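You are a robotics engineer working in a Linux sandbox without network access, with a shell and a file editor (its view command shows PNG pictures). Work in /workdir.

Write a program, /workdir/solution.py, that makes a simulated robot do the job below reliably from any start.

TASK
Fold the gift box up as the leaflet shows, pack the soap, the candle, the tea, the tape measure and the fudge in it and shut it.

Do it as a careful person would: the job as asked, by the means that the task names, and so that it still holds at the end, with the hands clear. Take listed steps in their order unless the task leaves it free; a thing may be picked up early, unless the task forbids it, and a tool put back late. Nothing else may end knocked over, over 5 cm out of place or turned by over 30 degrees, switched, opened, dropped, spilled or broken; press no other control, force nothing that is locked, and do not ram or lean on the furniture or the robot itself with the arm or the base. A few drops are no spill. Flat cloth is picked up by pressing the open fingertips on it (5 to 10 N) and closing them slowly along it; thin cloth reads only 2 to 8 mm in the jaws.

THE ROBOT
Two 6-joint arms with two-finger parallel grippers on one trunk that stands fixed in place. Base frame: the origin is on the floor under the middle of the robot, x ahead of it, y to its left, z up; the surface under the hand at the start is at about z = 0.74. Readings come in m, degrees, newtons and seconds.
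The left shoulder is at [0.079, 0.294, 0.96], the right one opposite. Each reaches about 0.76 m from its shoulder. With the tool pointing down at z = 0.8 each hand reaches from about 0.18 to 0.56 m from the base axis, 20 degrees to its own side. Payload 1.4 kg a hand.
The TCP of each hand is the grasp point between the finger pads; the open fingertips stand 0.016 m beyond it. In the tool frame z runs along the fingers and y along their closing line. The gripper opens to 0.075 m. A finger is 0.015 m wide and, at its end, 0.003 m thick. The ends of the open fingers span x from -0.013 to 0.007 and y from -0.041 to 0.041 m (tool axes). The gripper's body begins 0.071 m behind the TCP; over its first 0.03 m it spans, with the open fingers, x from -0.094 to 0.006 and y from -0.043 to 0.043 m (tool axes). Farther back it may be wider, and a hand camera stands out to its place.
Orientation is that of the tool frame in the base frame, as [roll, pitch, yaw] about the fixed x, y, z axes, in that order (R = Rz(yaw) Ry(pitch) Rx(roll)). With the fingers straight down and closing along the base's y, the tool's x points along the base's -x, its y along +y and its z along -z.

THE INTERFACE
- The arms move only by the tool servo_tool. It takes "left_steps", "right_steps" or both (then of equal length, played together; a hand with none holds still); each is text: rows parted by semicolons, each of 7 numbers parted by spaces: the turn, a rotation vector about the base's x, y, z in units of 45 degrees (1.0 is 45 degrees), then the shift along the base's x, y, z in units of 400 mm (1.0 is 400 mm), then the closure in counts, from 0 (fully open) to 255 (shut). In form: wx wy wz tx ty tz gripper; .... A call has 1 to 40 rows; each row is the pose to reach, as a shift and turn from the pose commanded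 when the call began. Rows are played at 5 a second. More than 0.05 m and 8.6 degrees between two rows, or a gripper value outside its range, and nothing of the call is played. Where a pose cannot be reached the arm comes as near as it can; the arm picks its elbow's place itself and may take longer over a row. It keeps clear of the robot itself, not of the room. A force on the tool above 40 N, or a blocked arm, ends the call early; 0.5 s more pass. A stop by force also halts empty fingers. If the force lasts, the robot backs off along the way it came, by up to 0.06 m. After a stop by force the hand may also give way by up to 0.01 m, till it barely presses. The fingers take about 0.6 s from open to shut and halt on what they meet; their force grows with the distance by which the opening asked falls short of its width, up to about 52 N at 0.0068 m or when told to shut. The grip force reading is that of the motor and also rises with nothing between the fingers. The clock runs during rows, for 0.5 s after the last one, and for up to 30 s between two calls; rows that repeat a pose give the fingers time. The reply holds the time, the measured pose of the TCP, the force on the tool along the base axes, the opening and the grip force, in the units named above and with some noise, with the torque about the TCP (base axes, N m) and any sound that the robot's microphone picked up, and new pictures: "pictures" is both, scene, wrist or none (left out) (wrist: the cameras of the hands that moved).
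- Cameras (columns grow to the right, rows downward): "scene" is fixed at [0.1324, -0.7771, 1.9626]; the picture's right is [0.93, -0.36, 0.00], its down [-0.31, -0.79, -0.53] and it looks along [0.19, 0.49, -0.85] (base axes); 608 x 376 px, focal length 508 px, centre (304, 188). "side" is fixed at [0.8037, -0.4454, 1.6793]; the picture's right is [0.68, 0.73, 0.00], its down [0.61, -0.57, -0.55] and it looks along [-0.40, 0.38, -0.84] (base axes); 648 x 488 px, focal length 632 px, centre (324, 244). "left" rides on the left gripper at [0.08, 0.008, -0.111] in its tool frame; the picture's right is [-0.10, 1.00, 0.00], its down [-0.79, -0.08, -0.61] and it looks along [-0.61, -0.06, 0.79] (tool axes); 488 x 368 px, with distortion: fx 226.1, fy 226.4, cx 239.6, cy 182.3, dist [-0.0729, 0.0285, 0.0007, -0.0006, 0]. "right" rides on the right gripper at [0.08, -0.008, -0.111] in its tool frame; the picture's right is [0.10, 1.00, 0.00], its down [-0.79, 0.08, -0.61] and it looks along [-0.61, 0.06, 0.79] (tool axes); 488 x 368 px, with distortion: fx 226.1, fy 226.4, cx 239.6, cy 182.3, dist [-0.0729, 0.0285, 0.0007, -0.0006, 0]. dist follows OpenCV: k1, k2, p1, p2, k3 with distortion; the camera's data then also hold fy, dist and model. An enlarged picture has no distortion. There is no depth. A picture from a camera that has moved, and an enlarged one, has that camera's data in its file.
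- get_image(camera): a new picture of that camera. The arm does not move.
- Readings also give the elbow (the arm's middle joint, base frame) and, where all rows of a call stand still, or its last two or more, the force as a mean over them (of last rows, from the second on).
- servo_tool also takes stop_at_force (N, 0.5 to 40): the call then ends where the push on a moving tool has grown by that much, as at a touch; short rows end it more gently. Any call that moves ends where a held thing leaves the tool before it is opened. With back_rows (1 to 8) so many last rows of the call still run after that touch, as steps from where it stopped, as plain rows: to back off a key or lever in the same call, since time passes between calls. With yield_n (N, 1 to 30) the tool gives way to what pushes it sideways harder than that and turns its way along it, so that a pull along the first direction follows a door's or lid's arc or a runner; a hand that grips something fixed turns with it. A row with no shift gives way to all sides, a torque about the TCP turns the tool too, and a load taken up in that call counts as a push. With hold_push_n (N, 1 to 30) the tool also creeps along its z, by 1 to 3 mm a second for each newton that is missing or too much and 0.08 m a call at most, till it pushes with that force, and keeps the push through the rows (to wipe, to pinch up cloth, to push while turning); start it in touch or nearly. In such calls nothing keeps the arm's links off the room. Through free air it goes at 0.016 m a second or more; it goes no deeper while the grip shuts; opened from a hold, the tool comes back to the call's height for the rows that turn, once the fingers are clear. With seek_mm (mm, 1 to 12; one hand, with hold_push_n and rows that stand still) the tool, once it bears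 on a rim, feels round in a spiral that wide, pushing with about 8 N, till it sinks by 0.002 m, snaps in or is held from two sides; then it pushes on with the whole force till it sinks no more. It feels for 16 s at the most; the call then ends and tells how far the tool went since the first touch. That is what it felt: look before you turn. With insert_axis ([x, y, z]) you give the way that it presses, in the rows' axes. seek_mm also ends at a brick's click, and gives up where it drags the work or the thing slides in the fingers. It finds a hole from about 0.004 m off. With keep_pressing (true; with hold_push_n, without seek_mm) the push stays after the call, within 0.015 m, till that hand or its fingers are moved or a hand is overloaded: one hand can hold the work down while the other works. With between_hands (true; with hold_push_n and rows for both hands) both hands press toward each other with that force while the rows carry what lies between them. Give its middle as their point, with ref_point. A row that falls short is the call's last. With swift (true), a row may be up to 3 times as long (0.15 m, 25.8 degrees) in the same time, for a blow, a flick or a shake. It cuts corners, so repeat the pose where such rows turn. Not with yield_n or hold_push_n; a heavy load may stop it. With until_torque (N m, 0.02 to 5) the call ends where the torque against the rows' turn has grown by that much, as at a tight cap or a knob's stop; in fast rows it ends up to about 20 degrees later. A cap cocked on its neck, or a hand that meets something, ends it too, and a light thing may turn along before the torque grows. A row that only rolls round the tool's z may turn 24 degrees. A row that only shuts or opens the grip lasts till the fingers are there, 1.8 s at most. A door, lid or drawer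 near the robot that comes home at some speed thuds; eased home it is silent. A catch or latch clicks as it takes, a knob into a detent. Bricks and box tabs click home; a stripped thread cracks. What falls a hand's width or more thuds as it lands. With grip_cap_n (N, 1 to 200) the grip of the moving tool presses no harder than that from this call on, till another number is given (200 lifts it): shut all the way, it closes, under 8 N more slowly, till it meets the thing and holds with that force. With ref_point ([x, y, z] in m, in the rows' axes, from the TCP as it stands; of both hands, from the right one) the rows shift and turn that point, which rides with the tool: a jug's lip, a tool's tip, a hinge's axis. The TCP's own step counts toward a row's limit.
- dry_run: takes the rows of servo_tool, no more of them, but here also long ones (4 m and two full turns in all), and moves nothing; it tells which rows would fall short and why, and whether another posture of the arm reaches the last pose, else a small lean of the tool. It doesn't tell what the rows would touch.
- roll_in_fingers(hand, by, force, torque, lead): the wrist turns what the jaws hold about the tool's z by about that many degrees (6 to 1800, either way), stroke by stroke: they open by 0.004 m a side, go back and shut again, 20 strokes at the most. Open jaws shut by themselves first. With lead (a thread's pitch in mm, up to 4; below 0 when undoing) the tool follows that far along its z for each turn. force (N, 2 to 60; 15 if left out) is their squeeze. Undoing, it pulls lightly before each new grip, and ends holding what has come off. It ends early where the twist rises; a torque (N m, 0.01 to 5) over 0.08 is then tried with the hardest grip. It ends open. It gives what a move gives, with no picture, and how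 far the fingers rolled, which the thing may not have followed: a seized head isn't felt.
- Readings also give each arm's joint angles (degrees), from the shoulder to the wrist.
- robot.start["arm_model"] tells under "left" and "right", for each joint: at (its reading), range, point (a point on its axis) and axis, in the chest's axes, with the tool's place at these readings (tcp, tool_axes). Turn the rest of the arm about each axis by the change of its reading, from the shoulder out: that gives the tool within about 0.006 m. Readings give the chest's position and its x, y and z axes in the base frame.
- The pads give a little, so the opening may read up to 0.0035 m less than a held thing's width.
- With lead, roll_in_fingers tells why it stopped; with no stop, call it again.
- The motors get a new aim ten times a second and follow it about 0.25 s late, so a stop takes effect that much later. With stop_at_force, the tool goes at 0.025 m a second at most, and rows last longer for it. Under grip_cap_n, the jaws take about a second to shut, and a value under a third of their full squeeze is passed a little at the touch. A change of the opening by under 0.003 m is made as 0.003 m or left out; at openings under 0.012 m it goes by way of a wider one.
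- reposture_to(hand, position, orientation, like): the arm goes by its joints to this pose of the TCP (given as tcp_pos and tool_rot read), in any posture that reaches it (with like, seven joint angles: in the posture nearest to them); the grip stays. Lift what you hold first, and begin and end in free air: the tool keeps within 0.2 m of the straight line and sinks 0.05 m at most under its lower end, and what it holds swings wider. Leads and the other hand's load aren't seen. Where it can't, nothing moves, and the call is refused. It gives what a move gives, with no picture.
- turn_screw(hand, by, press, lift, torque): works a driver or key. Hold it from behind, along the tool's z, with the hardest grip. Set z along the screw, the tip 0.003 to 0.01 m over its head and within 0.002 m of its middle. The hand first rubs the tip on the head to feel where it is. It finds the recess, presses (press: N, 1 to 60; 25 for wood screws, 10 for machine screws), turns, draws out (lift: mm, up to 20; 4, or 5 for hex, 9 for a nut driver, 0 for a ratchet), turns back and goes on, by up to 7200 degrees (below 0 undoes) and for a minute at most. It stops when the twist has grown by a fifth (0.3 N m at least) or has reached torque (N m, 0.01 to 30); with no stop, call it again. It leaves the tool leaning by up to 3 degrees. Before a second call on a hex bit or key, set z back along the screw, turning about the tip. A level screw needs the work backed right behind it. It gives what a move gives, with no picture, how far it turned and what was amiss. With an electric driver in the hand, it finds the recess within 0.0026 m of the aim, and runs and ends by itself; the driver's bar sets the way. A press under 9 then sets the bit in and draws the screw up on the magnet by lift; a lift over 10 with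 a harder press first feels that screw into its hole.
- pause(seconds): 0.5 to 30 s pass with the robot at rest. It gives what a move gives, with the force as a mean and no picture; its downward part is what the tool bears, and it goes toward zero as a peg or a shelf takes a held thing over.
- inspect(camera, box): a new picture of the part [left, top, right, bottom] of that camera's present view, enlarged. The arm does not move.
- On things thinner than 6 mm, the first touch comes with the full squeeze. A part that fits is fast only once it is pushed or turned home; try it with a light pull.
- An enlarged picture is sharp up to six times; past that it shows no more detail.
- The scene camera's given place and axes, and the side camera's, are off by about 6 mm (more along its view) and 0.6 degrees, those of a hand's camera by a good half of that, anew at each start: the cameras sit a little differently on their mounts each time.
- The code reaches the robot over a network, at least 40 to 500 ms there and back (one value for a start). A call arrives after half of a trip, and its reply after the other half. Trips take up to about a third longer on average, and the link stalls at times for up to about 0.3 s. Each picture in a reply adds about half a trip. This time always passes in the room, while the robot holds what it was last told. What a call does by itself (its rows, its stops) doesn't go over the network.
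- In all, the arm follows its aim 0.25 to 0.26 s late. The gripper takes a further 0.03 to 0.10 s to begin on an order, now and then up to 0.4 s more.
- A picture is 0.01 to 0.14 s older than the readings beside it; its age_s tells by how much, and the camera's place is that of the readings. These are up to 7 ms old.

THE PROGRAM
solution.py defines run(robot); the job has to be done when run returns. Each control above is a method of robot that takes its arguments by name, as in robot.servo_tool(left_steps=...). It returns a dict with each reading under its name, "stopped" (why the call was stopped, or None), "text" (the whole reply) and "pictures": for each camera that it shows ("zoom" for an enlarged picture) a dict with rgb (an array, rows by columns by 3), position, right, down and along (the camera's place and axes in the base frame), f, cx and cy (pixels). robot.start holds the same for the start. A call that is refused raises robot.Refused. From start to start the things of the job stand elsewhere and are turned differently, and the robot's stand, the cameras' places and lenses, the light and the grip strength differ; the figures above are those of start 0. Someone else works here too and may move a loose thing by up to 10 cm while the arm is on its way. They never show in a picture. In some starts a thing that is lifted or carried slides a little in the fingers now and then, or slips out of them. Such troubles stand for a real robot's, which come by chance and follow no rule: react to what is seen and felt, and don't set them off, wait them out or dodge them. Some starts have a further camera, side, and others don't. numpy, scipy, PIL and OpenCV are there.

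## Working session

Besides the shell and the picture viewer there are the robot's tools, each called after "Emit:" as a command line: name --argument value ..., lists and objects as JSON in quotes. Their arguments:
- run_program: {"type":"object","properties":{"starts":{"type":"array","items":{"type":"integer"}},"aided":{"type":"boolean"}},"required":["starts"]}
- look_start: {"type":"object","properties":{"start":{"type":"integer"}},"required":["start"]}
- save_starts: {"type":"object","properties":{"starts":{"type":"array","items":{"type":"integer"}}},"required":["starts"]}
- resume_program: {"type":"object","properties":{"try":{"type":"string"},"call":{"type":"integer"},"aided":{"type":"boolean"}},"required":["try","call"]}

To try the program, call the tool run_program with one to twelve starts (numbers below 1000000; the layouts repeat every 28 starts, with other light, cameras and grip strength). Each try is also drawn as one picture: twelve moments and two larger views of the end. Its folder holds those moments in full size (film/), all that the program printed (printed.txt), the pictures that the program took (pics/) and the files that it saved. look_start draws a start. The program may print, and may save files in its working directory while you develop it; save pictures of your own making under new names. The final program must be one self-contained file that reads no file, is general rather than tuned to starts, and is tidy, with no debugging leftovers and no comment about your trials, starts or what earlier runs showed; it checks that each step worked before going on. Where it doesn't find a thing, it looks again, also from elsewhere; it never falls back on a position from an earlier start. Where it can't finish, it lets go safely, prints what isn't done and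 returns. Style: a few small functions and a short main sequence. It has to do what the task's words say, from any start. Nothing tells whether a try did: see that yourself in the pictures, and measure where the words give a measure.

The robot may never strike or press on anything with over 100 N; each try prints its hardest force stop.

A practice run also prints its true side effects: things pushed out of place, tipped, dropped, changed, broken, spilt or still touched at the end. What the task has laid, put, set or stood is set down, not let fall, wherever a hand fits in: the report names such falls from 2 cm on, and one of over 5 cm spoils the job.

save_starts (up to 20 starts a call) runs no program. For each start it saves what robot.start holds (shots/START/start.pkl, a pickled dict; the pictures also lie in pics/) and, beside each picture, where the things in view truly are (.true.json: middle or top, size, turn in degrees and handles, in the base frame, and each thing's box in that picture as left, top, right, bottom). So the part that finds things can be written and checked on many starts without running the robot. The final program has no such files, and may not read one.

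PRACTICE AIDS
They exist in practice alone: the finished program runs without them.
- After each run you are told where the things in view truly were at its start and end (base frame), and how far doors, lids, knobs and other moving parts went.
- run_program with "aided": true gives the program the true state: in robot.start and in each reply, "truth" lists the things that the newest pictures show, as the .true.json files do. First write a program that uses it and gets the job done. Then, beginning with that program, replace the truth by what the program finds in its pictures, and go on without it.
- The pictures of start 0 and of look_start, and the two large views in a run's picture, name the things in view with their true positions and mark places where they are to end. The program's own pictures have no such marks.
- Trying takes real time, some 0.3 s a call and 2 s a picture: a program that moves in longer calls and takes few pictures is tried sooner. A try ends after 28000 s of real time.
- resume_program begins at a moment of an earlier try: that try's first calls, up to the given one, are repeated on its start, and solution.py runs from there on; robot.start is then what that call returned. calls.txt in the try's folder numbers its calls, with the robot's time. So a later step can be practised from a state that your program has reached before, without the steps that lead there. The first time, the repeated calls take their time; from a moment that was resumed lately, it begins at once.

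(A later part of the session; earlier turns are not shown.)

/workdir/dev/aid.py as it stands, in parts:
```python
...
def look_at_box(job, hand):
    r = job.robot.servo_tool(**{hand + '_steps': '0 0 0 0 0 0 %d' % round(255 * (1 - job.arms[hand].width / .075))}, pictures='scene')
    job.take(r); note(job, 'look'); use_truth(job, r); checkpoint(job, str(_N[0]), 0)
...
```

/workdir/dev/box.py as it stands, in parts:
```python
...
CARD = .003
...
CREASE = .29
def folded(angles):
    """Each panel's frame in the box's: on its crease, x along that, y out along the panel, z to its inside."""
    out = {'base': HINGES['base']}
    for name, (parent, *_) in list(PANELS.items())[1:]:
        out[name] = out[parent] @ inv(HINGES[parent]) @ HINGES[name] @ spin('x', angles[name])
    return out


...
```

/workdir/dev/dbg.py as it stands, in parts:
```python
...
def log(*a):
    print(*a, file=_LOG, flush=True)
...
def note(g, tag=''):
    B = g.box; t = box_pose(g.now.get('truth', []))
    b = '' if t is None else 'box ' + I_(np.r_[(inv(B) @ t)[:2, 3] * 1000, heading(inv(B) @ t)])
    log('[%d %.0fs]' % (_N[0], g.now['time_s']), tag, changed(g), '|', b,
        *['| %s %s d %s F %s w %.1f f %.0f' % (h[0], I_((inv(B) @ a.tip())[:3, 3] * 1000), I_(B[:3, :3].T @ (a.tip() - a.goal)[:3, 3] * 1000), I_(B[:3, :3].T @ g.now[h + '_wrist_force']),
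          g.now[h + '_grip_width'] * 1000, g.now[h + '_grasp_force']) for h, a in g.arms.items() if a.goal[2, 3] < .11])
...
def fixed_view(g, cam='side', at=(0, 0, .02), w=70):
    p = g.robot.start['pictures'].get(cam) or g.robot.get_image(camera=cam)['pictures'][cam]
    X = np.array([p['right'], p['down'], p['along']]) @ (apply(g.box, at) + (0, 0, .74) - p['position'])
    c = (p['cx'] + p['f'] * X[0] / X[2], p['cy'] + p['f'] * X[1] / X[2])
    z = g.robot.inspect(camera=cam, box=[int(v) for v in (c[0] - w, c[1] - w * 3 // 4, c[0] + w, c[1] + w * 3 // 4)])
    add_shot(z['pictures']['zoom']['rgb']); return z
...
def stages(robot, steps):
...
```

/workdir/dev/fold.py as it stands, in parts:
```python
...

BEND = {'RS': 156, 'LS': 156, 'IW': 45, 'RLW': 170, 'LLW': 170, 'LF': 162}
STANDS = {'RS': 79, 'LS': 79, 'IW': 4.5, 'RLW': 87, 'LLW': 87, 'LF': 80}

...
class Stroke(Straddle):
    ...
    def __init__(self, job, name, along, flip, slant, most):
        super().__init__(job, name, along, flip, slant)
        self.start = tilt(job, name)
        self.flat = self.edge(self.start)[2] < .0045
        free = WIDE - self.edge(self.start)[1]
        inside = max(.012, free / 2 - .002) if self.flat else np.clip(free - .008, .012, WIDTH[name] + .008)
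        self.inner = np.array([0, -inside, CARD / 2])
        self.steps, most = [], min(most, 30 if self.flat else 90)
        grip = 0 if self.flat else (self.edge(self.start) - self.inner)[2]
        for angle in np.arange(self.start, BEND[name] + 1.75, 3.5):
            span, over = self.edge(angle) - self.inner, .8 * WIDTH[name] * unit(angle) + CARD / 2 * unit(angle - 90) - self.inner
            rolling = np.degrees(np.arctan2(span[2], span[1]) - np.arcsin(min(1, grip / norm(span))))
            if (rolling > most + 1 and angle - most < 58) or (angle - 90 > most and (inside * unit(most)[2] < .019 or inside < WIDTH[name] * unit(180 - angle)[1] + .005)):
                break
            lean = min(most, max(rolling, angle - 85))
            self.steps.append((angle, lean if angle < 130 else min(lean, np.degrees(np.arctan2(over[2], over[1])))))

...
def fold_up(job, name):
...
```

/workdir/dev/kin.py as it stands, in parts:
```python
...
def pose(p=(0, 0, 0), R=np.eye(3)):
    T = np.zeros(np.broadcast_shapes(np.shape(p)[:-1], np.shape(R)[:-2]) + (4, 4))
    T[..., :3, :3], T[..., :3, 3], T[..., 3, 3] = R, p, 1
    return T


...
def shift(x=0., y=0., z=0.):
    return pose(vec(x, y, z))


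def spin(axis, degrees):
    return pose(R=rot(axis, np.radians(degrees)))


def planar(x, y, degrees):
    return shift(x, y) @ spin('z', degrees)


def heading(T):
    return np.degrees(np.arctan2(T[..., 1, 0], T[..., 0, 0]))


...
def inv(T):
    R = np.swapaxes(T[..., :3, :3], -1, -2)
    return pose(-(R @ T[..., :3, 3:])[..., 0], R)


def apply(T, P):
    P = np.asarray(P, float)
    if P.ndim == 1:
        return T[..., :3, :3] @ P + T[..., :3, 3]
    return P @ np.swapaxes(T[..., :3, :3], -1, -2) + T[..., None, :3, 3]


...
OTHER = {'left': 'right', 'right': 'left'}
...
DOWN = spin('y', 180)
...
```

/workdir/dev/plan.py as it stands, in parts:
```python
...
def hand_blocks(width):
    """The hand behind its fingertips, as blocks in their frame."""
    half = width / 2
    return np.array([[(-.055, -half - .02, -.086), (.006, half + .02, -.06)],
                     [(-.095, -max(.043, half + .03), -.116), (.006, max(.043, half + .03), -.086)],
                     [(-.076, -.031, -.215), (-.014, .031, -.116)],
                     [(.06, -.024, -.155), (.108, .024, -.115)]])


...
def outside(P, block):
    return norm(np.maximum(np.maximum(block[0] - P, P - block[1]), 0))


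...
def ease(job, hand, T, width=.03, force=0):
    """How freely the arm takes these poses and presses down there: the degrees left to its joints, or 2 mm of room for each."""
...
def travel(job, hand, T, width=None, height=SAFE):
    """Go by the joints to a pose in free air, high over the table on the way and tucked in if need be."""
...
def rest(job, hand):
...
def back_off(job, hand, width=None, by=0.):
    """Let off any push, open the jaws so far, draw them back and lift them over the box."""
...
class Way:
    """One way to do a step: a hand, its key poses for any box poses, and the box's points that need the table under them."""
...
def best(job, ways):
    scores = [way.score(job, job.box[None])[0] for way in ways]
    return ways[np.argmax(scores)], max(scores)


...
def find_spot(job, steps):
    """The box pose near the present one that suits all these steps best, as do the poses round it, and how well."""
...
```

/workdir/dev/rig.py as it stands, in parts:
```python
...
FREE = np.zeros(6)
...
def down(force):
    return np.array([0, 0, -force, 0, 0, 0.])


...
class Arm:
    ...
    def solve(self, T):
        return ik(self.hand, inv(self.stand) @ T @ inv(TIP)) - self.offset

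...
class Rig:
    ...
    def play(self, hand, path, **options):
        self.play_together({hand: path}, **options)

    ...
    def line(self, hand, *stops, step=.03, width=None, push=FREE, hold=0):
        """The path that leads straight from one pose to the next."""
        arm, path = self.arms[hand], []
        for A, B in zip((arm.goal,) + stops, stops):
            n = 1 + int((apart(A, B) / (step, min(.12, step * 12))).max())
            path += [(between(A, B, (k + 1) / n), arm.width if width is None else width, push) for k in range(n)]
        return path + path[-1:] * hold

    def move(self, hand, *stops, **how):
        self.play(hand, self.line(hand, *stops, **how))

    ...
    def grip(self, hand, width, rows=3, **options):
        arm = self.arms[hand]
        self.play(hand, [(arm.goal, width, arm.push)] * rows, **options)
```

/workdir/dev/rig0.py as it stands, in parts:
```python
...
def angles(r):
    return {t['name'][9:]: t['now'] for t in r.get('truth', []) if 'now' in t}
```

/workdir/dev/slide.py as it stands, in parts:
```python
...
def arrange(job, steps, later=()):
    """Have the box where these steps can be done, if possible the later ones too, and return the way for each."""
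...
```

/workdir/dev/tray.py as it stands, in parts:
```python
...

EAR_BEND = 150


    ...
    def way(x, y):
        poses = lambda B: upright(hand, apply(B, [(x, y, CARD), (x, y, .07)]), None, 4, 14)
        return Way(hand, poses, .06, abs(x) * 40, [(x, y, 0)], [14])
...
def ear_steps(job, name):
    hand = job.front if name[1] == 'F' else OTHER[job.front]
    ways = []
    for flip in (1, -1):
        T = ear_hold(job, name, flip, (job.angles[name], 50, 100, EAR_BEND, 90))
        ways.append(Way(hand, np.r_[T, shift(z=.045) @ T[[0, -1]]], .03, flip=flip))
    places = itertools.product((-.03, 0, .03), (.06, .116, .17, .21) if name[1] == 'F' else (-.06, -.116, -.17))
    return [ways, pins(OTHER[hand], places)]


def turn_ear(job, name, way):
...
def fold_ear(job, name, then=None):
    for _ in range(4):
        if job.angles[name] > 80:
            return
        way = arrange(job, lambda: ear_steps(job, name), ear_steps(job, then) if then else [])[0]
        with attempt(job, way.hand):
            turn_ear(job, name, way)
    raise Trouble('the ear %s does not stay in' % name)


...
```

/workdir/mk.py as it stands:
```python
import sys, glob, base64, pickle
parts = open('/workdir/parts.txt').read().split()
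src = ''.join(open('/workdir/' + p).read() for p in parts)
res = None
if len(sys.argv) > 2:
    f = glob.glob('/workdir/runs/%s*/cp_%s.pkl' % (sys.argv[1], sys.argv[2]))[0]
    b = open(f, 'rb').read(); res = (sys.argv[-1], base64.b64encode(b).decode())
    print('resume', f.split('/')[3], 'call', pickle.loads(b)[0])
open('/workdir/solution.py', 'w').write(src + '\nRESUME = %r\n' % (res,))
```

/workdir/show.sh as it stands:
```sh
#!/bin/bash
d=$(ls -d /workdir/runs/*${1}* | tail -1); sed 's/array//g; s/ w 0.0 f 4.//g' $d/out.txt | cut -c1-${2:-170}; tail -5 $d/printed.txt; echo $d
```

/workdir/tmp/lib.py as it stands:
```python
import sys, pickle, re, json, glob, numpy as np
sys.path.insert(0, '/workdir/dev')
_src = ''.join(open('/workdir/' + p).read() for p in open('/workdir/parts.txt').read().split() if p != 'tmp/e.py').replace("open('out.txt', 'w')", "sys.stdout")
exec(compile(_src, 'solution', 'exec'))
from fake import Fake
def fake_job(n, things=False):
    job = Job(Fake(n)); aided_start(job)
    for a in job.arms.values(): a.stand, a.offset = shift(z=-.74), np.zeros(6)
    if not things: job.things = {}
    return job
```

```bash
cd /workdir; ./show.sh "" 150 | grep -v NOTE | head -120
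```

```text
spot [0.409 0.041] 172 score 12.0 (here 4.8)
drag 11/11 by -40,-45 -40,271
[385 950s] look FW=89.4 IW=88.3 LBE=81.9 LS=89.2 RS=89.3 WT=90.8 | box 8,8,6 | l -47,-36,75 d -2,8,2 F 0,1,-1 w 0.0 f 37 | r -29,273,73 d -1,1,-1 F 0,
[390 964s] pressed LLW inside 15 to 46 lean 30 RBE=82.2 | box 0,0,0 | r -103,214,3 d 1,2,1 F -1,-1,26 w 74.9 f 0
[391 972s] closed  | box -1,1,0 | r -95,215,2 d 9,3,-0 F -1,-1,26 w 58.2 f 15
[392 977s] top LLW=15.0 | box 0,0,0 | r -93,211,17 d -4,-1,-0 F -5,1,13 w 39.0 f 0
[395 982s] look  | box 1,-1,0 | r -83,202,90 d -3,-1,2 F 0,1,-1 w 74.6 f 0
[400 992s] pressed LLW inside 28 to 82 lean 38  | box 0,0,0 | r -88,216,4 d 3,4,1 F -0,0,25 w 74.6 f 0
[401 999s] closed LLW=17.5 | box 0,0,0 | r -86,215,6 d 1,3,3 F -2,-1,18 w 67.8 f 10
[402 1004s] top LLW=73.5 | box 1,0,-1 | r -79,213,24 d -5,1,3 F -4,1,13 w 47.4 f 1
[405 1010s] look LLW=36.4 | box 2,-1,-1 | r -63,204,96 d -4,0,3 F 0,-0,-2 w 74.6 f 0
[410 1020s] pressed LLW inside 34 to 134 lean 38  | box 0,0,-0 | r -82,214,4 d 4,2,1 F -2,-1,26 w 74.2 f 0
[411 1022s] closed LLW=54.9 | box 0,0,-0 | r -77,215,5 d 4,3,2 F -1,1,20 w 61.4 f 4
[412 1029s] top LLW=144.1 | box 0,0,-0 | r -57,212,14 d 1,0,2 F -2,-1,19 w 19.8 f 0
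[415 1036s] look LLW=76.4 | box 0,0,-0 | r -54,204,91 d -0,0,-2 F -0,0,-1 w 74.9 f 0
[420 1046s] pressed LLW inside 48 to 171 lean 17  | box 0,0,-0 | r -69,244,4 d 3,2,1 F -1,-1,24 w 74.9 f 0
[421 1048s] closed LLW=87.6 | box 0,0,-0 | r -59,243,5 d 4,1,2 F -0,1,20 w 53.1 f 1
[422 1055s] top LLW=172.0 | box 0,0,-0 | r -46,241,10 d -4,-1,3 F -1,-1,20 w 13.8 f 0
[425 1063s] look LLW=95.5 | box 0,0,-0 | r -41,233,90 d -2,-1,-3 F 0,0,-1 w 74.6 f 0
CHECKPOINT LLW 425
spot [0.43  0.042] 180 score 12.0 (here -99.0)
drag 11/11 by -40,-45 -40,271
[432 1092s] look LLW=84.3 | box 1,1,0 | l -47,-40,74 d 1,7,1 F 1,1,-1 w 0.0 f 37 | r -51,269,72 d 0,-0,-1 F 1,0,-1
[438 1109s] pressed RLW inside 15 to 46 lean 30  | box 0,0,0 | r 113,239,3 d 9,-3,0 F 1,1,24 w 74.9 f 0
[439 1117s] closed  | box 0,1,0 | r 99,240,3 d -5,-2,1 F -1,-1,23 w 45.4 f 14
trying again: the finger missed the edge
[441 1121s] look RLW=1.2 | box -1,-1,0 | r 107,242,69 d 3,0,-1 F -1,0,-1 w 60.8 f 0
[446 1130s] pressed RLW inside 15 to 43 lean 28  | box 0,0,0 | r 107,270,-1 d 3,-2,-4 F -0,1,25 w 74.6 f 0
[447 1138s] closed  | box 1,1,0 | r 98,270,-1 d -6,-2,-3 F -1,0,23 w 53.1 f 16
[448 1142s] top RLW=34.7 | box 0,0,1 | r 98,271,15 d 9,-1,-1 F 5,-1,19 w 38.7 f 6
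[451 1148s] look RLW=15.1 | box -1,0,1 | r 79,270,89 d -2,-2,1 F 1,-0,-2 w 74.9 f 0
[456 1158s] pressed RLW inside 28 to 68 lean 30  | box 0,0,0 | r 90,239,4 d -2,-3,1 F 0,-0,22 w 74.9 f 0
[457 1164s] closed RLW=17.5 | box 0,0,0 | r 86,239,6 d -2,-3,3 F 1,2,21 w 67.8 f 11
[458 1169s] top RLW=66.7 | box 0,0,0 | r 81,241,20 d 3,-1,2 F 4,-1,21 w 53.1 f 0
[461 1174s] look RLW=32.0 | box 0,0,0 | r 61,248,90 d -5,-3,1 F -0,-1,-1 w 74.9 f 0
[466 1184s] pressed RLW inside 32 to 120 lean 30  | box 0,0,0 | r 93,240,3 d 6,-2,0 F 0,2,25 w 74.9 f 0
[467 1186s] closed RLW=33.0 | box 0,0,0 | r 86,239,6 d 3,-3,3 F -0,2,22 w 62.4 f 10
[468 1193s] top RLW=88.9 | box -1,-1,1 | r 85,243,16 d 23,1,4 F 6,-1,21 w 27.2 f 0
[471 1200s] look RLW=46.0 | box -2,-3,2 | r 63,249,90 d 1,-1,1 F 0,-1,-1 w 74.9 f 0
[476 1209s] pressed RLW inside 38 to 144 lean 30  | box 0,0,0 | r 81,238,5 d -1,-4,2 F -2,1,22 w 74.9 f 0
[477 1211s] closed RLW=58.2 | box 0,0,0 | r 74,238,5 d -4,-4,2 F -2,-0,20 w 61.8 f 3
[478 1218s] top RLW=148.8 | box 0,0,0 | r 58,240,13 d 3,-2,2 F 6,1,22 w 21.1 f 0
[481 1226s] look RLW=79.5 | box 0,0,0 | r 53,249,90 d -4,-1,2 F 0,-0,-2 w 74.9 f 0
[486 1235s] pressed RLW inside 48 to 170 lean 17  | box 0,0,0 | r 73,238,4 d 2,-4,1 F 0,2,24 w 74.9 f 0
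[487 1238s] closed RLW=86.7 | box 0,0,0 | r 62,239,5 d -0,-3,2 F 0,1,23 w 50.9 f 0
[488 1244s] top RLW=171.2 | box 0,0,0 | r 47,240,9 d 5,-2,2 F 2,-1,20 w 14.4 f 0
[491 1252s] look RLW=94.5 | box 0,0,0 | r 46,250,90 d -1,-1,1 F 1,-0,-0 w 73.9 f 0
CHECKPOINT RLW 491
[496 1264s] pressed LF inside 15 to 46 lean 30  | box 0,0,0 | r -1,334,0 d -1,-2,-2 F -2,0,23 w 73.9 f 0
[497 1272s] closed  | box 0,4,0 | r -0,330,-0 d -0,-6,-3 F -1,1,24 w 56.3 f 16
[498 1276s] top LF=37.6 | box 0,1,-1 | r -1,331,15 d -1,11,-2 F -0,5,20 w 39.0 f 5
[501 1281s] look LF=16.0 | box -0,-3,-1 | r 0,311,90 d 0,0,1 F 1,-0,-1 w 74.6 f 0
[506 1291s] pressed LF inside 28 to 82 lean 38  | box 0,0,-0 | r 3,322,1 d 3,-1,-2 F -2,-0,24 w 74.6 f 0
[507 1298s] closed  | box 0,0,-0 | r 3,318,1 d 3,-1,-2 F -0,1,26 w 68.5 f 13
[508 1303s] top LF=82.5 LLW=80.8 | box 0,0,-0 | r 3,309,21 d 3,3,0 F 5,5,22 w 47.4 f 0
[511 1309s] look LF=41.1 LLW=79.2 | box 0,0,-0 | r -1,291,93 d -1,0,-0 F 0,-0,-1 w 74.2 f 0
[516 1318s] pressed LF inside 36 to 139 lean 38  | box 0,0,-0 | r -0,314,1 d -0,-2,-2 F -2,-1,21 w 74.2 f 1
[517 1320s] closed LF=51.5 | box 0,0,-0 | r -1,306,1 d -1,-5,-2 F 1,1,22 w 62.1 f 7
[518 1328s] top LF=145.3 | box 0,0,-0 | r -1,288,13 d -1,0,0 F -0,6,22 w 21.4 f 0
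[521 1335s] look LF=79.9 | box 0,0,-0 | r -3,283,98 d -3,0,5 F -1,1,-1 w 74.6 f 0
[526 1344s] pressed LF inside 48 to 160 lean 30  | box 0,0,-0 | r 1,301,1 d 1,-2,-2 F -2,-0,24 w 74.6 f 0
[527 1346s] closed LF=82.8 | box 0,1,-0 | r -0,290,1 d -0,-3,-2 F 0,1,22 w 53.4 f 0
[528 1352s] top LF=162.1 | box 0,1,-0 | r 0,275,11 d 0,1,1 F -1,3,20 w 18.9 f 0
[531 1360s] look LF=89.2 | box 0,0,-0 | r -0,271,92 d -0,1,-1 F -1,1,-1 w 74.9 f 0
CHECKPOINT LF 531
/workdir/runs/060_start8
```

```bash
cd /workdir; python3 - <<'E'
import re
s=open('dev/plan.py').read()
s=s.replace("""    return np.array([[(-.055, -half - .02, -.086), (.006, half + .02, -.06)],""","""    return np.array([[(-.036, -half - .012, -.06), (.006, half + .012, -.035)],
                     [(-.055, -half - .02, -.086), (.006, half + .02, -.06)],""")
open('dev/plan.py','w').write(s)
s=open('dev/fold.py').read()
s=s.replace("'LF': 162}","'LF': 170}").replace("'LF': 80}","'LF': 87}")
open('dev/fold.py','w').write(s)
E
cat > dev/lid.py <<'E'


# ---------------------------------------------------------------- shutting the lid

WALL = -.088


def swung(job, angle):
    """The panels' frames with the lid swung up so far from the table, 180 being shut."""
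    back = np.interp(angle, (0, 40, 95, 130, 180), (0, 27, 62, 84, 90))
    return folded({**job.angles, 'BW': back, 'LID': angle - back})


def wall_holds(job):
    ways = []
    for yaw, slant in itertools.product((0, 180), (-24, -12, 0, 12, 24)):
        T = shift(0, WALL, .027) @ spin('y', slant) @ spin('z', yaw) @ DOWN
        ways.append(Way(job.front, np.array([T, shift(z=.055) @ T]), .04, abs(slant) * .1, [(0, WALL, 0)], [8]))
    return ways


def flap_hold(job, angle, yaw, slant):
    return swung(job, angle)['LF'] @ shift(y=.017) @ spin('x', 90) @ spin('z', yaw) @ spin('y', slant)


def flap_lifts(job):
    ways = []
    for yaw, slant, top in itertools.product((0, 180), (-15, 0, 15), (66, 54)):
        T = np.array([flap_hold(job, angle, yaw, slant) for angle in (0, top / 2, top)])
        ways.append(Way(OTHER[job.front], np.r_[T, T[:2] @ shift(z=-.05)], .04, abs(slant) * .1 + (66 - top) * .3, grip=(yaw, slant), top=top))
    return ways


def behind_lid(job, B, angle, yaw, slant):
    """The shut fingers on the lid's outside. They slide toward its crease as it comes over, which keeps the box from tipping."""
    L = B @ swung(job, angle)['LID']
    along, lean = np.interp(angle, (0, 115, 165), (.148, .15, .125)), np.interp(angle, (30, 90, 160), (42, 30, 15))
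    tip = apply(L, (0, along, -CARD / 2 - .003 * np.cos(np.radians(min(90, angle / 2)))))
    R = (B @ spin('x', -lean) @ spin('y', slant) @ spin('z', yaw) @ DOWN)[:3, :3]
    return pose(tip, R), 0, np.r_[CREASE / along * np.clip(angle / 150, 0, 1) * L[:3, 2], 0, 0, 0]


def lid_sweeps(job):
    ways = []
    for yaw, slant in itertools.product((0, 90, 180, 270), (-30, -15, 0, 15, 30)):
        T = np.array([behind_lid(job, np.eye(4), angle, yaw, slant)[0] for angle in (180, 6, 45, 90, 135)])
        ways.append(Way(OTHER[job.front], np.r_[T, T[:2] @ shift(z=-.06)], 0, abs(slant) * .05, forces=[12], grip=(yaw, slant)))
    return ways


def hold_wall(job, way):
    T, above = way.poses(job.box)
    travel(job, way.hand, above, way.width)
    job.move(way.hand, T, step=.012)
    job.grip(way.hand, 0, 5, grip_cap_n=40)
    job.play(way.hand, [(T, 0, down(force)) for force in (2, 4, 6, 6)])
    note(job, 'holds wall')


def lift_lid(job, way):
    T = np.array([job.box @ flap_hold(job, angle, *way.grip) for angle in np.arange(0, way.top + 1, 3)])
    travel(job, way.hand, T[0] @ shift(z=-.055), .04)
    job.move(way.hand, T[0], step=.012)
    job.grip(way.hand, 0, 5, grip_cap_n=20)
    job.play(way.hand, [(P, 0, FREE) for P in T] + [(T[-1], 0, FREE)] * 3, pictures='both'); note(job, 'lifted'); fixed_view(job, at=(0, .1, .08), w=130)
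    job.play(way.hand, [(P, 0, FREE) for P in T[:int(.35 * len(T)):-2]])
    back_off(job, way.hand, .05, .055)


def sweep_lid(job, way, holder):
    hand = way.hand
    rows = {angle: behind_lid(job, job.box, angle, *way.grip) for angle in range(6, 181, 3)}
    T = rows[6][0]
    travel(job, hand, job.box @ shift(0, .07, .08) @ inv(job.box) @ T, 0, height=.07)
    job.move(hand, job.box @ shift(0, .06, 0) @ inv(job.box) @ T, T, step=.02)
    for a, b in ((6, 60), (60, 90), (90, 118)):
        job.play(hand, [row for angle, row in rows.items() if a <= angle < b], pictures='both'); note(job, 'swept %d' % b); fixed_view(job, at=(0, .05, .08), w=130)
    arm = job.arms[holder]
    job.play(holder, [(arm.goal, 0, FREE)] * 2 + [(arm.goal, .03, FREE)] * 3, grip_cap_n=200)
    job.move(holder, shift(z=.035) @ arm.goal, job.box @ shift(0, -.08, .05) @ inv(job.box) @ arm.goal, step=.015)
    for a, b in ((118, 140), (140, 160), (160, 170), (170, 181)):
        job.play(hand, [row for angle, row in rows.items() if a <= angle < b], pictures='both'); note(job, 'swept %d' % b); fixed_view(job, at=(0, 0, .06), w=110)
    for f in (6, 12, 20):
        job.play(hand, [(rows[180][0], 0, down(f))] * 4, pictures='both'); note(job, 'pressed %d' % f)
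    fixed_view(job, at=(0, 0, .04), w=100)
    job.play(hand, job.line(hand, shift(z=.01) @ rows[180][0], step=.002, hold=2), pictures='both'); note(job, 'eased')
    job.play(hand, job.line(hand, shift(z=.06) @ rows[180][0], step=.01, hold=2), pictures='both'); note(job, 'up')
    fixed_view(job, at=(0, 0, .04), w=100)


def shut_lid(job):
    hold, lift, sweep = arrange(job, lambda: [wall_holds(job), flap_lifts(job), lid_sweeps(job)])
    log('lift', lift.grip, lift.top, 'sweep', sweep.grip)
    hold_wall(job, hold)
    lift_lid(job, lift)
    look_at_box(job, lift.hand)
    sweep_lid(job, sweep, hold.hand)
E
sed -i 's#dev/pack.py#dev/pack.py dev/lid.py#' parts.txt
cat > tmp/e.py <<'E'
def run(robot):
    stages(robot, [('LF', 0), ('flaps', lambda j: [fold_up(j, n) for n in ('LLW',)]), ('shut', shut_lid)])
E
cat > tmp/t.py <<'E'
exec(open('/workdir/tmp/lib.py').read())
job = fake_job(8)
job.angles.update({k:89 for k in ('FW','WT','IW','RS','LS','RFE','LFE','RBE','LBE')}, LF=92,RLW=94,LLW=94)
job.box = planar(.433,.048,-178)
for f in (wall_holds, flap_lifts, lid_sweeps):
    w,s = best(job, f(job)); print(f.__name__, s, getattr(w,'grip',0), getattr(w,'top',0))
B,s = find_spot(job,[wall_holds(job), flap_lifts(job), lid_sweeps(job)]); print(B[:2,3], heading(B), s)
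job.box=B
for f in (wall_holds, flap_lifts, lid_sweeps):
    w,s = best(job, f(job)); print(f.__name__, s, getattr(w,'grip',0), getattr(w,'top',0))
E
time python3 tmp/t.py
```

```text
wall_holds 20.0 0 0
flap_lifts -99.0 (0, -15) 66
lid_sweeps 19.25 (180, 15) 0
[ 0.4129 -0.0204] -164.00000000000003 12.0
wall_holds 20.0 0 0
flap_lifts 14.9 (0, -15) 54
lid_sweeps 17.813656632411895 (180, 30) 0
real	0m2.662s
user	0m2.323s
sys	0m0.268s
```

```bash
cd /workdir; cat > tmp/t.py <<'E'
exec(open('/workdir/tmp/lib.py').read())
job = fake_job(8)
job.angles.update({k:89 for k in ('FW','WT','IW','RS','LS','RFE','LFE','RBE','LBE')}, LF=92,RLW=94,LLW=94)
job.box = planar(.433,.048,-178)
for w in flap_lifts(job):
    T=w.poses(job.box); print(w.grip,w.top, ease(job,w.hand,T,.04).round(0), np.degrees(job.arms[w.hand].solve(T[2])).round(0), T[2,:3,3].round(3))
E
time python3 tmp/t.py
```

```text
(0, -15) 66 [ 44.  30. -46.  44.  19.] [ 43.  79. -76.  44. -58. -57.] [ 0.439 -0.134  0.2  ]
(0, -15) 54 [ 44.  35. -12.  44.  28.] [ 37.  59. -45.  10. -53. -40.] [ 0.441 -0.171  0.18 ]
(0, 0) 66 [ 33.   5. -53.  31. -10.] [ 39.  81. -76.  51. -48. -63.] [ 0.439 -0.134  0.2  ]
(0, 0) 54 [ 33.  14. -39.  31.   2.] [ 34.  77. -76.  37. -45. -48.] [ 0.441 -0.171  0.18 ]
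(0, 15) 66 [ 16. -28. -58.   4. -32.] [ 35.  83. -76.  56. -38. -66.] [ 0.439 -0.134  0.2  ]
(0, 15) 54 [ 16. -17. -46.   4. -28.] [ 30.  80. -76.  44. -36. -52.] [ 0.441 -0.171  0.18 ]
(180, -15) 66 [-57. -27. -61. -57. -25.] [ 42.  82. -76.  59. -31. 110.] [ 0.439 -0.134  0.2  ]
(180, -15) 54 [-57. -33. -52. -57. -31.] [ 37.  78. -76.  50. -31. 122.] [ 0.441 -0.171  0.18 ]
(180, 0) 66 [-57. -31. -57. -57. -27.] [ 45.  81. -76.  55. -42. 112.] [ 0.439 -0.134  0.2  ]
(180, 0) 54 [-57. -37. -21. -57. -33.] [ 40.  54. -31.  19. -41. 126.] [ 0.441 -0.171  0.18 ]
(180, 15) 66 [-57. -38. -26. -57. -31.] [ 48.  56. -27.  24. -54. 116.] [ 0.439 -0.134  0.2  ]
(180, 15) 54 [-57. -43. -15. -57. -37.] [ 42.  40.  -6.  -3. -51. 133.] [ 0.441 -0.171  0.18 ]
real	0m0.472s
user	0m0.590s
sys	0m0.075s
```

```bash
cd /workdir; sed -i 's/(-15, 0, 15), (66, 54))/(-30, -15, 0, 15), (63, 54, 45))/; s/(66 - top) \* .3/(63 - top) * .3/' dev/lid.py; python3 mk.py 060 LF
```

```text
resume 060_start8 call 531
```

Emit:
resume_program --try "runs/060_start8" --call 531 --aided true

```text
start 8: the program ran to its end; ended at 1462 s after 57 calls; force stops 0; side effects: none; picture: runs/061_start8/film.png
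truly, at the start (base frame, m): gift box middle [0.424, 0.001, 0.741], turned -173.0 degrees; soap middle [0.319, 0.248, 0.75], turned 177.0 degrees; gift box inside top [0.424, -0.001, 0.743], turned -173.0 degrees; candle middle [0.412, 0.268, 0.75], turned 73.0 degrees; tea middle [0.542, 0.242, 0.75], turned -84.0 degrees; tape measure middle [0.35, -0.38, 0.749], turned 42.0 degrees; fudge middle [0.391, -0.501, 0.75], turned 57.0 degrees; gift box right lid wing middle [0.353, -0.241, 0.741], turned to 0.0 degrees (shut 90.0, open 0.0); gift box right back ear middle [0.329, -0.128, 0.741], turned to 0.0 degrees (shut 90.0, open 0.0); gift box lid middle [0.453, -0.224, 0.741], turned to 0.0 degrees (shut 90.0, open 0.0); gift box back wall middle [0.439, -0.114, 0.741], turned to -0.0 degrees (shut 90.0, open 0.0); gift box right side middle [0.313, -0.013, 0.741], turned to 0.0 degrees (shut 90.0, open 0.0); gift box lid flap middle [0.467, -0.33, 0.741], turned to 0.0 degrees (shut 90.0, open 0.0); gift box left lid wing middle [0.554, -0.214, 0.741], turned to 0.0 degrees (shut 90.0, open 0.0); gift box left back ear middle [0.549, -0.099, 0.741], turned to 0.0 degrees (shut 90.0, open 0.0); gift box left side middle [0.534, 0.016, 0.741], turned to 0.0 degrees (shut 90.0, open 0.0)
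truly, at the end (base frame, m): gift box middle [0.43, 0.043, 0.741], turned -179.0 degrees; soap middle [0.402, 0.567, 0.75], turned -150.0 degrees; gift box inside top [0.43, 0.041, 0.743], turned -179.0 degrees; candle middle [0.313, 0.562, 0.75], turned 29.0 degrees; tea middle [0.493, 0.563, 0.75], turned 31.0 degrees; tape measure middle [0.47, -0.558, 0.749], turned -31.0 degrees; fudge middle [0.391, -0.501, 0.75], turned 57.0 degrees; gift box wall top middle [0.428, 0.132, 0.791], turned to 89.7 degrees (shut 90.0, open 0.0); gift box front wall middle [0.428, 0.135, 0.766], turned to 89.4 degrees (shut 90.0, open 0.0); gift box inner wall middle [0.428, 0.128, 0.766], turned to 89.5 degrees (shut 90.0, open 0.0); gift box right side middle [0.343, 0.041, 0.766], turned to 89.3 degrees (shut 90.0, open 0.0); gift box left side middle [0.517, 0.045, 0.766], turned to 89.3 degrees (shut 90.0, open 0.0); gift box right back ear middle [0.372, -0.05, 0.766], turned to 82.2 degrees (shut 90.0, open 0.0); gift box left back ear middle [0.492, -0.047, 0.766], turned to 82.2 degrees (shut 90.0, open 0.0); gift box back wall middle [0.433, -0.073, 0.744], turned to 5.4 degrees (shut 90.0, open 0.0); gift box lid middle [0.435, -0.171, 0.792], turned to 26.9 degrees (shut 90.0, open 0.0)
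truly, parts that move: gift box right lid wing turns from 90 (shut) to 0 (open) degrees: 0 at the start, 0 to 171.2 on the way, 94.3 at the end; gift box right back ear turns from 90 (shut) to 0 (open) degrees: 0 at the start, 0 to 82.3 on the way, 82.2 at the end; gift box lid turns from 90 (shut) to 0 (open) degrees: 0 at the start, -0.1 to 67.6 on the way, 26.9 at the end; gift box back wall turns from 90 (shut) to 0 (open) degrees: -0 at the start, -0.3 to 23 on the way, 5.4 at the end; gift box right side turns from 90 (shut) to 0 (open) degrees: 0 at the start, 0 to 89.3 on the way, 89.3 at the end; gift box lid flap turns from 90 (shut) to 0 (open) degrees: 0 at the start, 0 to 162.1 on the way, 89.4 at the end; gift box left lid wing turns from 90 (shut) to 0 (open) degrees: 0 at the start, 0 to 172 on the way, 98.6 at the end; gift box left back ear turns from 90 (shut) to 0 (open) degrees: 0 at the start, 0 to 82.2 on the way, 82.2 at the end
```

```bash
cd /workdir; ./show.sh "" 170
```

```text
[536 1371s] pressed LLW inside 48 to 170 lean 18 LBE=81.5 LF=89.2 LLW=79.2 LS=89.2 RBE=81.8 RLW=94.4 RS=89.2 | box 0,0,-0 | r -71,214,5 d 1,2,2 F -2,0,24 w 74.9 f 0
[537 1374s] closed LLW=93.4 | box -1,0,-0 | r -60,214,5 d 2,2,2 F -1,2,19 w 51.8 f 8
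[538 1381s] top IW=88.7 LLW=171.2 | box 0,0,-0 | r -49,212,11 d -7,0,5 F -2,-1,16 w 14.4 f 0
[541 1389s] look LLW=98.7 | box 1,-0,-0 | r -50,200,91 d -3,-3,2 F -0,0,-1 w 73.6 f 0
CHECKPOINT flaps 541
lift (0, -30) 54 sweep (180, 15)
[545 1399s] holds wall FW=89.5 IW=90.1 WT=90.5 | box 0,5,-0 | l 1,-84,25 d 1,4,-2 F 1,-0,8 w 9.0 f 37 | r -52,200,93 d -4,-4,4 F 0,0,-1 w 73.6 f 0
[549 1414s] lifted LF=86.7 LID=33.7 | box 1,5,-0 | l 2,-84,25 d 2,4,-2 F 1,-1,8 w 9.0 f 37
[554 1420s] look LF=89.4 LID=10.6 | box 2,5,-1 | l 1,-84,25 d 1,4,-2 F 1,0,10 w 9.0 f 37
[557 1431s] swept 60 BW=23.0 FW=90.5 LID=35.3 | box 0,0,0 | l 1,-89,25 d 2,4,-2 F 0,-1,9 w 9.0 f 36
[560 1434s] swept 90 LID=67.5 | box 0,0,0 | l 1,-89,25 d 2,4,-2 F -1,-1,9 w 9.0 f 36
[563 1437s] swept 118 BW=4.5 FW=89.5 LBE=82.2 | box 0,0,0 | l 1,-89,25 d 2,4,-2 F 1,0,9 w 9.0 f 37
[568 1444s] swept 140 BW=5.4 WT=89.7 | box 0,0,0 | l -6,-172,77 d -5,1,-0 F -2,1,-0 w 29.8 f 0
[571 1447s] swept 160 LID=26.9 RFE=89.6 | box 0,0,0 | l -6,-172,77 d -5,1,0 F -3,1,-1 w 29.8 f 0 | r 6,-20,87 d 6,5,-12 F 2,3,-0 w 0.0 f 38
[574 1449s] swept 170  | box 0,0,0 | l -5,-172,77 d -5,1,0 F -2,0,0 w 29.8 f 0 | r 6,-21,66 d 6,8,-12 F 0,-1,-0 w 0.0 f 39
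[577 1451s] swept 181  | box 0,0,0 | l -5,-172,77 d -5,1,0 F -2,1,0 w 29.8 f 0 | r 8,-22,37 d 8,11,-15 F -1,-1,1 w 0.0 f 39
[580 1453s] pressed 6  | box 0,0,0 | l -5,-172,77 d -5,1,0 F -4,-0,-0 w 29.8 f 0 | r 13,-16,22 d 13,17,-31 F -2,2,2 w 0.0 f 38
[581 1455s] pressed 12  | box 0,0,0 | l -5,-172,77 d -5,1,-0 F -2,-0,-0 w 29.8 f 0 | r 23,-6,7 d 23,27,-45 F -0,-0,6 w 0.0 f 39
[582 1456s] pressed 20  | box 0,0,0 | l -5,-172,77 d -5,1,0 F -1,1,-0 w 29.8 f 0 | r 22,-7,9 d 22,26,-43 F -1,-1,9 w 0.0 f 39
[585 1460s] eased  | box 0,0,0 | l -5,-172,77 d -5,1,0 F -2,-0,0 w 29.8 f 0 | r -5,-30,66 d -5,4,3 F -1,-1,-0 w 0.0 f 39
[586 1462s] up  | box 0,0,0 | l -5,-172,77 d -5,1,0 F -2,-1,1 w 29.8 f 0
CHECKPOINT shut 588
/workdir/runs/061_start8
```

View /workdir/runs/061_start8/sheet.png

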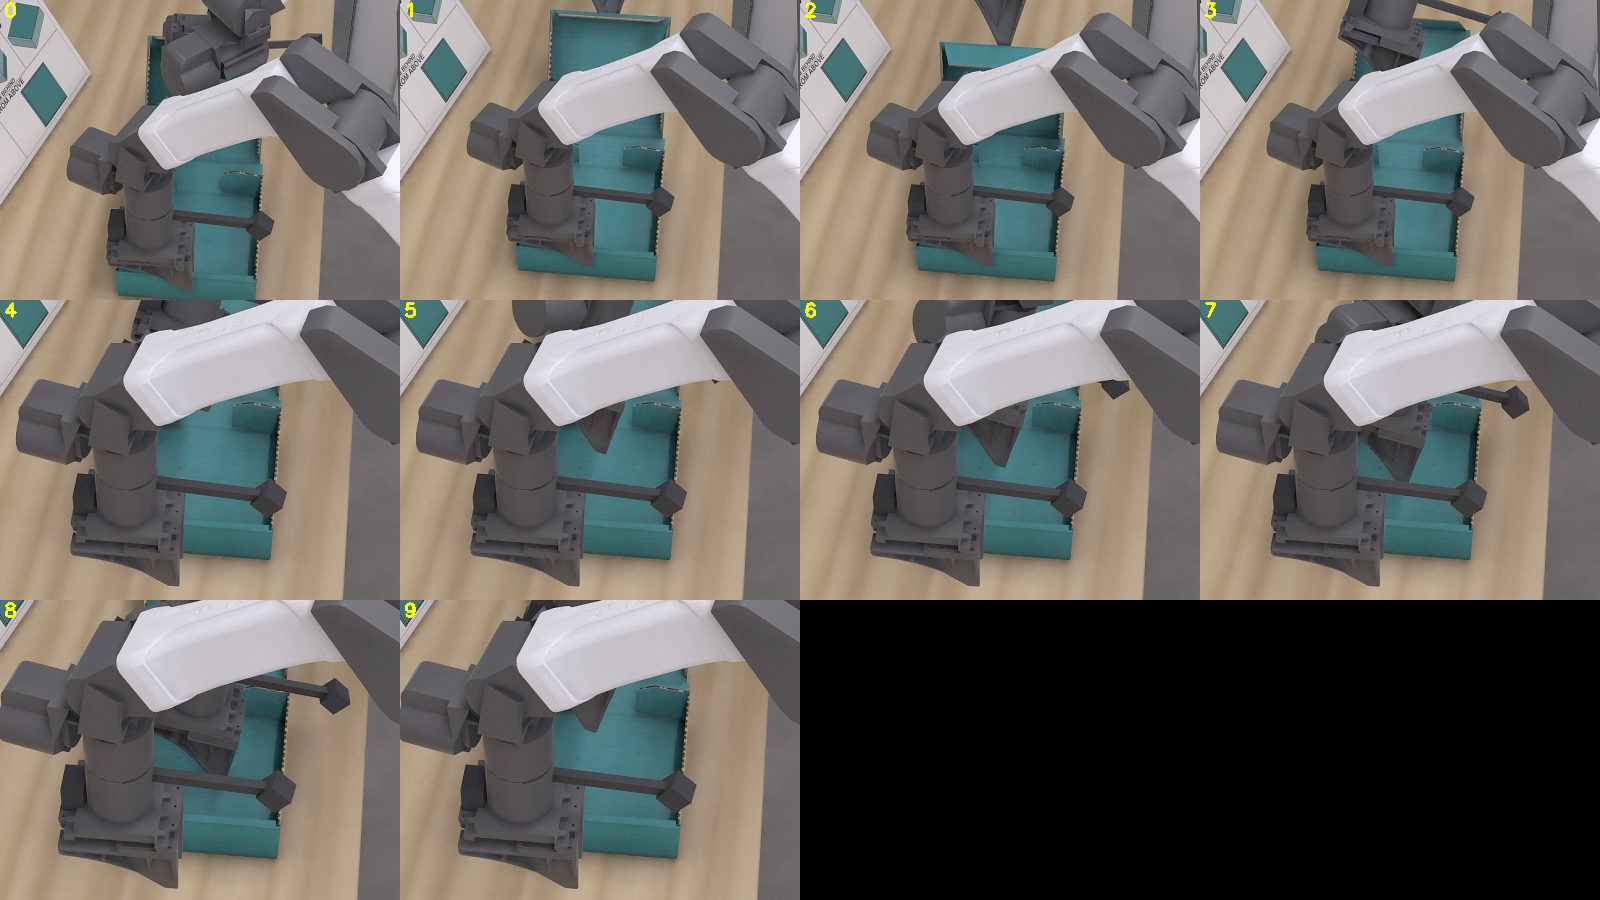

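```bash
cd /workdir; python3 - <<'E'
s=open('dev/tray.py').read()
s=s.replace("EAR_BEND = 150\n","BEND.update(RFE=150, LFE=150, RBE=164, LBE=164)\nSTANDS.update(RFE=80, LFE=80, RBE=87, LBE=87)\n")
s=s.replace("EAR_BEND","BEND[name]").replace("job.angles[name] > 80","job.angles[name] > STANDS[name]")
s=s.replace("else (-.06, -.116, -.17))","else (-.045,) if job.angles['FW'] > 10 else (-.06, -.116, -.17))")
open('dev/tray.py','w').write(s)
E
cat > tmp/e.py <<'E'
def run(robot):
    stages(robot, [('flaps', 0), ('ears2', lambda j: [fold_ear(j, 'RBE', 'LBE'), fold_ear(j, 'LBE'), rest(j, 'left'), fold_up(j, 'LF') ]), ('shut', shut_lid)])
E
python3 mk.py 061 flaps
```

```text
resume 061_start8 call 541
```

Emit:
resume_program --try "runs/061_start8" --call 541 --aided true

```text
start 8: the program ran to its end; ended at 1421 s after 9 calls; force stops 0; side effects: gift box right back ear is still touched; picture: runs/062_start8/film.png
truly, at the start (base frame, m): gift box middle [0.424, 0.001, 0.741], turned -173.0 degrees; soap middle [0.319, 0.248, 0.75], turned 177.0 degrees; gift box inside top [0.424, -0.001, 0.743], turned -173.0 degrees; candle middle [0.412, 0.268, 0.75], turned 73.0 degrees; tea middle [0.542, 0.242, 0.75], turned -84.0 degrees; tape measure middle [0.35, -0.38, 0.749], turned 42.0 degrees; fudge middle [0.391, -0.501, 0.75], turned 57.0 degrees; gift box right lid wing middle [0.353, -0.241, 0.741], turned to 0.0 degrees (shut 90.0, open 0.0); gift box right back ear middle [0.329, -0.128, 0.741], turned to 0.0 degrees (shut 90.0, open 0.0); gift box lid middle [0.453, -0.224, 0.741], turned to 0.0 degrees (shut 90.0, open 0.0); gift box back wall middle [0.439, -0.114, 0.741], turned to -0.0 degrees (shut 90.0, open 0.0);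 gift box right side middle [0.313, -0.013, 0.741], turned to 0.0 degrees (shut 90.0, open 0.0); gift box lid flap middle [0.467, -0.33, 0.741], turned to 0.0 degrees (shut 90.0, open 0.0); gift box left lid wing middle [0.554, -0.214, 0.741], turned to 0.0 degrees (shut 90.0, open 0.0); gift box left back ear middle [0.549, -0.099, 0.741], turned to 0.0 degrees (shut 90.0, open 0.0); gift box left side middle [0.534, 0.016, 0.741], turned to 0.0 degrees (shut 90.0, open 0.0)
truly, at the end (base frame, m): gift box middle [0.432, 0.05, 0.742], turned -177.0 degrees; soap middle [0.402, 0.567, 0.75], turned -150.0 degrees; gift box inside top [0.432, 0.048, 0.743], turned -177.0 degrees; candle middle [0.313, 0.562, 0.75], turned 29.0 degrees; tea middle [0.493, 0.563, 0.75], turned 31.0 degrees; tape measure middle [0.47, -0.558, 0.749], turned -31.0 degrees; fudge middle [0.391, -0.501, 0.75], turned 57.0 degrees; gift box right back ear middle [0.377, -0.045, 0.766], turned to 82.1 degrees (shut 90.0, open 0.0); gift box back wall middle [0.438, -0.066, 0.742], turned to -0.1 degrees (shut 90.0, open 0.0); gift box wall top middle [0.428, 0.138, 0.791], turned to 90.5 degrees (shut 90.0, open 0.0); gift box inner wall middle [0.429, 0.135, 0.766], turned to 88.7 degrees (shut 90.0, open 0.0); gift box front wall middle [0.428, 0.142, 0.766], turned to 89.4 degrees (shut 90.0, open 0.0); gift box left side middle [0.519, 0.054, 0.766], turned to 89.2 degrees (shut 90.0, open 0.0); gift box right side middle [0.346, 0.046, 0.766], turned to 89.2 degrees (shut 90.0, open 0.0); gift box left back ear middle [0.496, -0.04, 0.766], turned to 81.5 degrees (shut 90.0, open 0.0); gift box right lid wing middle [0.362, -0.184, 0.761], turned to 94.3 degrees (shut 90.0, open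 0.0)
truly, parts that move: gift box right lid wing turns from 90 (shut) to 0 (open) degrees: 0 at the start, 0 to 94.4 on the way, 94.3 at the end; gift box right back ear turns from 90 (shut) to 0 (open) degrees: 0 at the start, 0 to 82.6 on the way, 82.1 at the end; gift box lid turns from 90 (shut) to 0 (open) degrees: 0 at the start, 0 to 0.1 on the way, -0 at the end; gift box back wall turns from 90 (shut) to 0 (open) degrees: -0 at the start, -0.1 to -0 on the way, -0.1 at the end; gift box right side turns from 90 (shut) to 0 (open) degrees: 0 at the start, 0 to 89.3 on the way, 89.2 at the end; gift box lid flap turns from 90 (shut) to 0 (open) degrees: 0 at the start, 0 to 89.2 on the way, 89.2 at the end; gift box left lid wing turns from 90 (shut) to 0 (open) degrees: 0 at the start, 0 to 171.2 on the way, 98.7 at the end; gift box left back ear turns from 90 (shut) to 0 (open) degrees: 0 at the start, 0 to 81.5 on the way, 81.5 at the end
```

```bash
cd /workdir; ./show.sh "" 170
```

```text
[542 1396s] pin at [(-0.03, -0.045, 0)]: [-24.25   -0.029]  | box 0,0,-0
[548 1417s] holds RBE FW=89.4 LBE=81.5 LS=89.2 RBE=82.6 RLW=94.3 RS=89.3 WT=90.5 | box 0,0,-0 | l -30,-40,3 d -0,5,0 F -1,1,18 w 60.2 f 0 | r 45,95,21 d 2,0,-4 F 2,1,2 w 
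  NOTE 549 right hand out of reach, approached as far as the arm can: row 2 (row 2: the arm would meet the other arm; short by 0.003 m and 6.0 degrees)
trying again: a move fell short
  NOTE 550 left hand out of reach, approached as far as the arm can: row 9 (row 9: the arm would meet the other arm; short by 0.009 m and 0.0 degrees)
TROUBLE a move fell short
[550 1421s]  IW=88.7 | box -0,-2,1 | l -31,-36,39 d -1,9,-31 F 1,1,-1 w 74.9 f 0 | r 45,94,20 d -30,49,-5 F 2,2,0 w 2.6 f 22
/workdir/runs/062_start8
```

```bash
cd /workdir; cat > tmp/e.py <<'E'
def ears2(job):
    hold_wall(job, best(job, wall_holds(job))[0])
    for name in ('RBE', 'LBE'):
        way, s = best(job, ear_steps(job, name)[0]); log(name, s)
        turn_ear(job, name, way); look_at_box(job, 'right')
    back_off(job, 'left', .04); rest(job, 'left'); fold_up(job, 'LF')
def run(robot):
    STANDS['LF'] = 91
    stages(robot, [('flaps', 0), ('ears2', ears2), ('shut', shut_lid)])
E
python3 mk.py 061 flaps
```

```text
resume 061_start8 call 541
```

Emit:
resume_program --try "runs/061_start8" --call 541 --aided true

```text
start 8: the program ran to its end; ended at 1414 s after 8 calls; force stops 0; side effects: gift box front is still touched; gift box inner is still touched; gift box right back ear is still touched; picture: runs/063_start8/film.png
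truly, at the start (base frame, m): gift box middle [0.424, 0.001, 0.741], turned -173.0 degrees; soap middle [0.319, 0.248, 0.75], turned 177.0 degrees; gift box inside top [0.424, -0.001, 0.743], turned -173.0 degrees; candle middle [0.412, 0.268, 0.75], turned 73.0 degrees; tea middle [0.542, 0.242, 0.75], turned -84.0 degrees; tape measure middle [0.35, -0.38, 0.749], turned 42.0 degrees; fudge middle [0.391, -0.501, 0.75], turned 57.0 degrees; gift box right lid wing middle [0.353, -0.241, 0.741], turned to 0.0 degrees (shut 90.0, open 0.0); gift box right back ear middle [0.329, -0.128, 0.741], turned to 0.0 degrees (shut 90.0, open 0.0); gift box lid middle [0.453, -0.224, 0.741], turned to 0.0 degrees (shut 90.0, open 0.0); gift box back wall middle [0.439, -0.114, 0.741], turned to -0.0 degrees (shut 90.0, open 0.0); gift box right side middle [0.313, -0.013, 0.741], turned to 0.0 degrees (shut 90.0, open 0.0); gift box lid flap middle [0.467, -0.33, 0.741], turned to 0.0 degrees (shut 90.0, open 0.0); gift box left lid wing middle [0.554, -0.214, 0.741], turned to 0.0 degrees (shut 90.0, open 0.0); gift box left back ear middle [0.549, -0.099, 0.741], turned to 0.0 degrees (shut 90.0, open 0.0); gift box left side middle [0.534, 0.016, 0.741], turned to 0.0 degrees (shut 90.0, open 0.0)
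truly, at the end (base frame, m): gift box middle [0.431, 0.043, 0.742], turned -178.0 degrees; soap middle [0.402, 0.567, 0.75], turned -150.0 degrees; gift box inside top [0.432, 0.042, 0.743], turned -178.0 degrees; candle middle [0.313, 0.562, 0.75], turned 29.0 degrees; tea middle [0.493, 0.563, 0.75], turned 31.0 degrees; tape measure middle [0.47, -0.558, 0.749], turned -31.0 degrees; fudge middle [0.391, -0.501, 0.75], turned 57.0 degrees; gift box wall top middle [0.428, 0.132, 0.79], turned to 90.6 degrees (shut 90.0, open 0.0); gift box inner wall middle [0.428, 0.129, 0.766], turned to 90.0 degrees (shut 90.0, open 0.0); gift box front wall middle [0.428, 0.135, 0.766], turned to 89.5 degrees (shut 90.0, open 0.0); gift box right back ear middle [0.372, -0.035, 0.767], turned to 115.8 degrees (shut 90.0, open 0.0); gift box back wall middle [0.436, -0.073, 0.742], turned to -0.5 degrees (shut 90.0, open 0.0); gift box right side middle [0.345, 0.04, 0.767], turned to 89.6 degrees (shut 90.0, open 0.0); gift box left back ear middle [0.495, -0.047, 0.767], turned to 81.5 degrees (shut 90.0, open 0.0); gift box left side middle [0.518, 0.047, 0.767], turned to 89.2 degrees (shut 90.0, open 0.0); gift box right lid wing middle [0.36, -0.19, 0.761], turned to 94.3 degrees (shut 90.0, open 0.0)
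truly, parts that move: gift box right lid wing turns from 90 (shut) to 0 (open) degrees: 0 at the start, 0 to 94.3 on the way, 94.3 at the end; gift box right back ear turns from 90 (shut) to 0 (open) degrees: 0 at the start, 0 to 115.8 on the way, 115.8 at the end; gift box lid turns from 90 (shut) to 0 (open) degrees: 0 at the start, -0.1 to 0 on the way, -0.1 at the end; gift box back wall turns from 90 (shut) to 0 (open) degrees: -0 at the start, -0.6 to -0 on the way, -0.5 at the end; gift box right side turns from 90 (shut) to 0 (open) degrees: 0 at the start, 0 to 89.6 on the way, 89.6 at the end; gift box lid flap turns from 90 (shut) to 0 (open) degrees: 0 at the start, 0 to 89.2 on the way, 89.2 at the end; gift box left lid wing turns from 90 (shut) to 0 (open) degrees: 0 at the start, 0 to 98.7 on the way, 98.7 at the end; gift box left back ear turns from 90 (shut) to 0 (open) degrees: 0 at the start, 0 to 81.5 on the way, 81.5 at the end
```

```bash
cd /workdir; ./show.sh "" 170
```

```text
[545 1399s] holds wall FW=89.5 IW=90.1 LBE=81.5 LLW=98.7 LS=89.2 RS=89.2 WT=90.5 | box 0,5,-0 | l 1,-84,26 d 1,4,-1 F -1,-0,8 w 9.0 f 37 | r -52,200,93 d -4,-4,4 F 0,1,-1
RBE 20.0
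[548 1411s] holds RBE RBE=82.0 RLW=94.3 | box 1,5,-0 | l 1,-85,25 d 1,3,-2 F -0,0,10 w 9.0 f 36 | r 45,98,21 d 2,4,-4 F 3,1,1 w 2.6 f 24
  NOTE 549 right hand out of reach, approached as far as the arm can: row 8 (row 8: the arm would meet the other arm; short by 0.007 m and 8.0 degrees)
TROUBLE a move fell short
[549 1413s]  RBE=115.7 | box 1,5,-0 | l 1,-85,25 d 1,3,-2 F -0,0,9 w 9.0 f 36 | r 50,75,21 d -25,29,-4 F 2,3,1 w 2.6 f 23
/workdir/runs/063_start8
```

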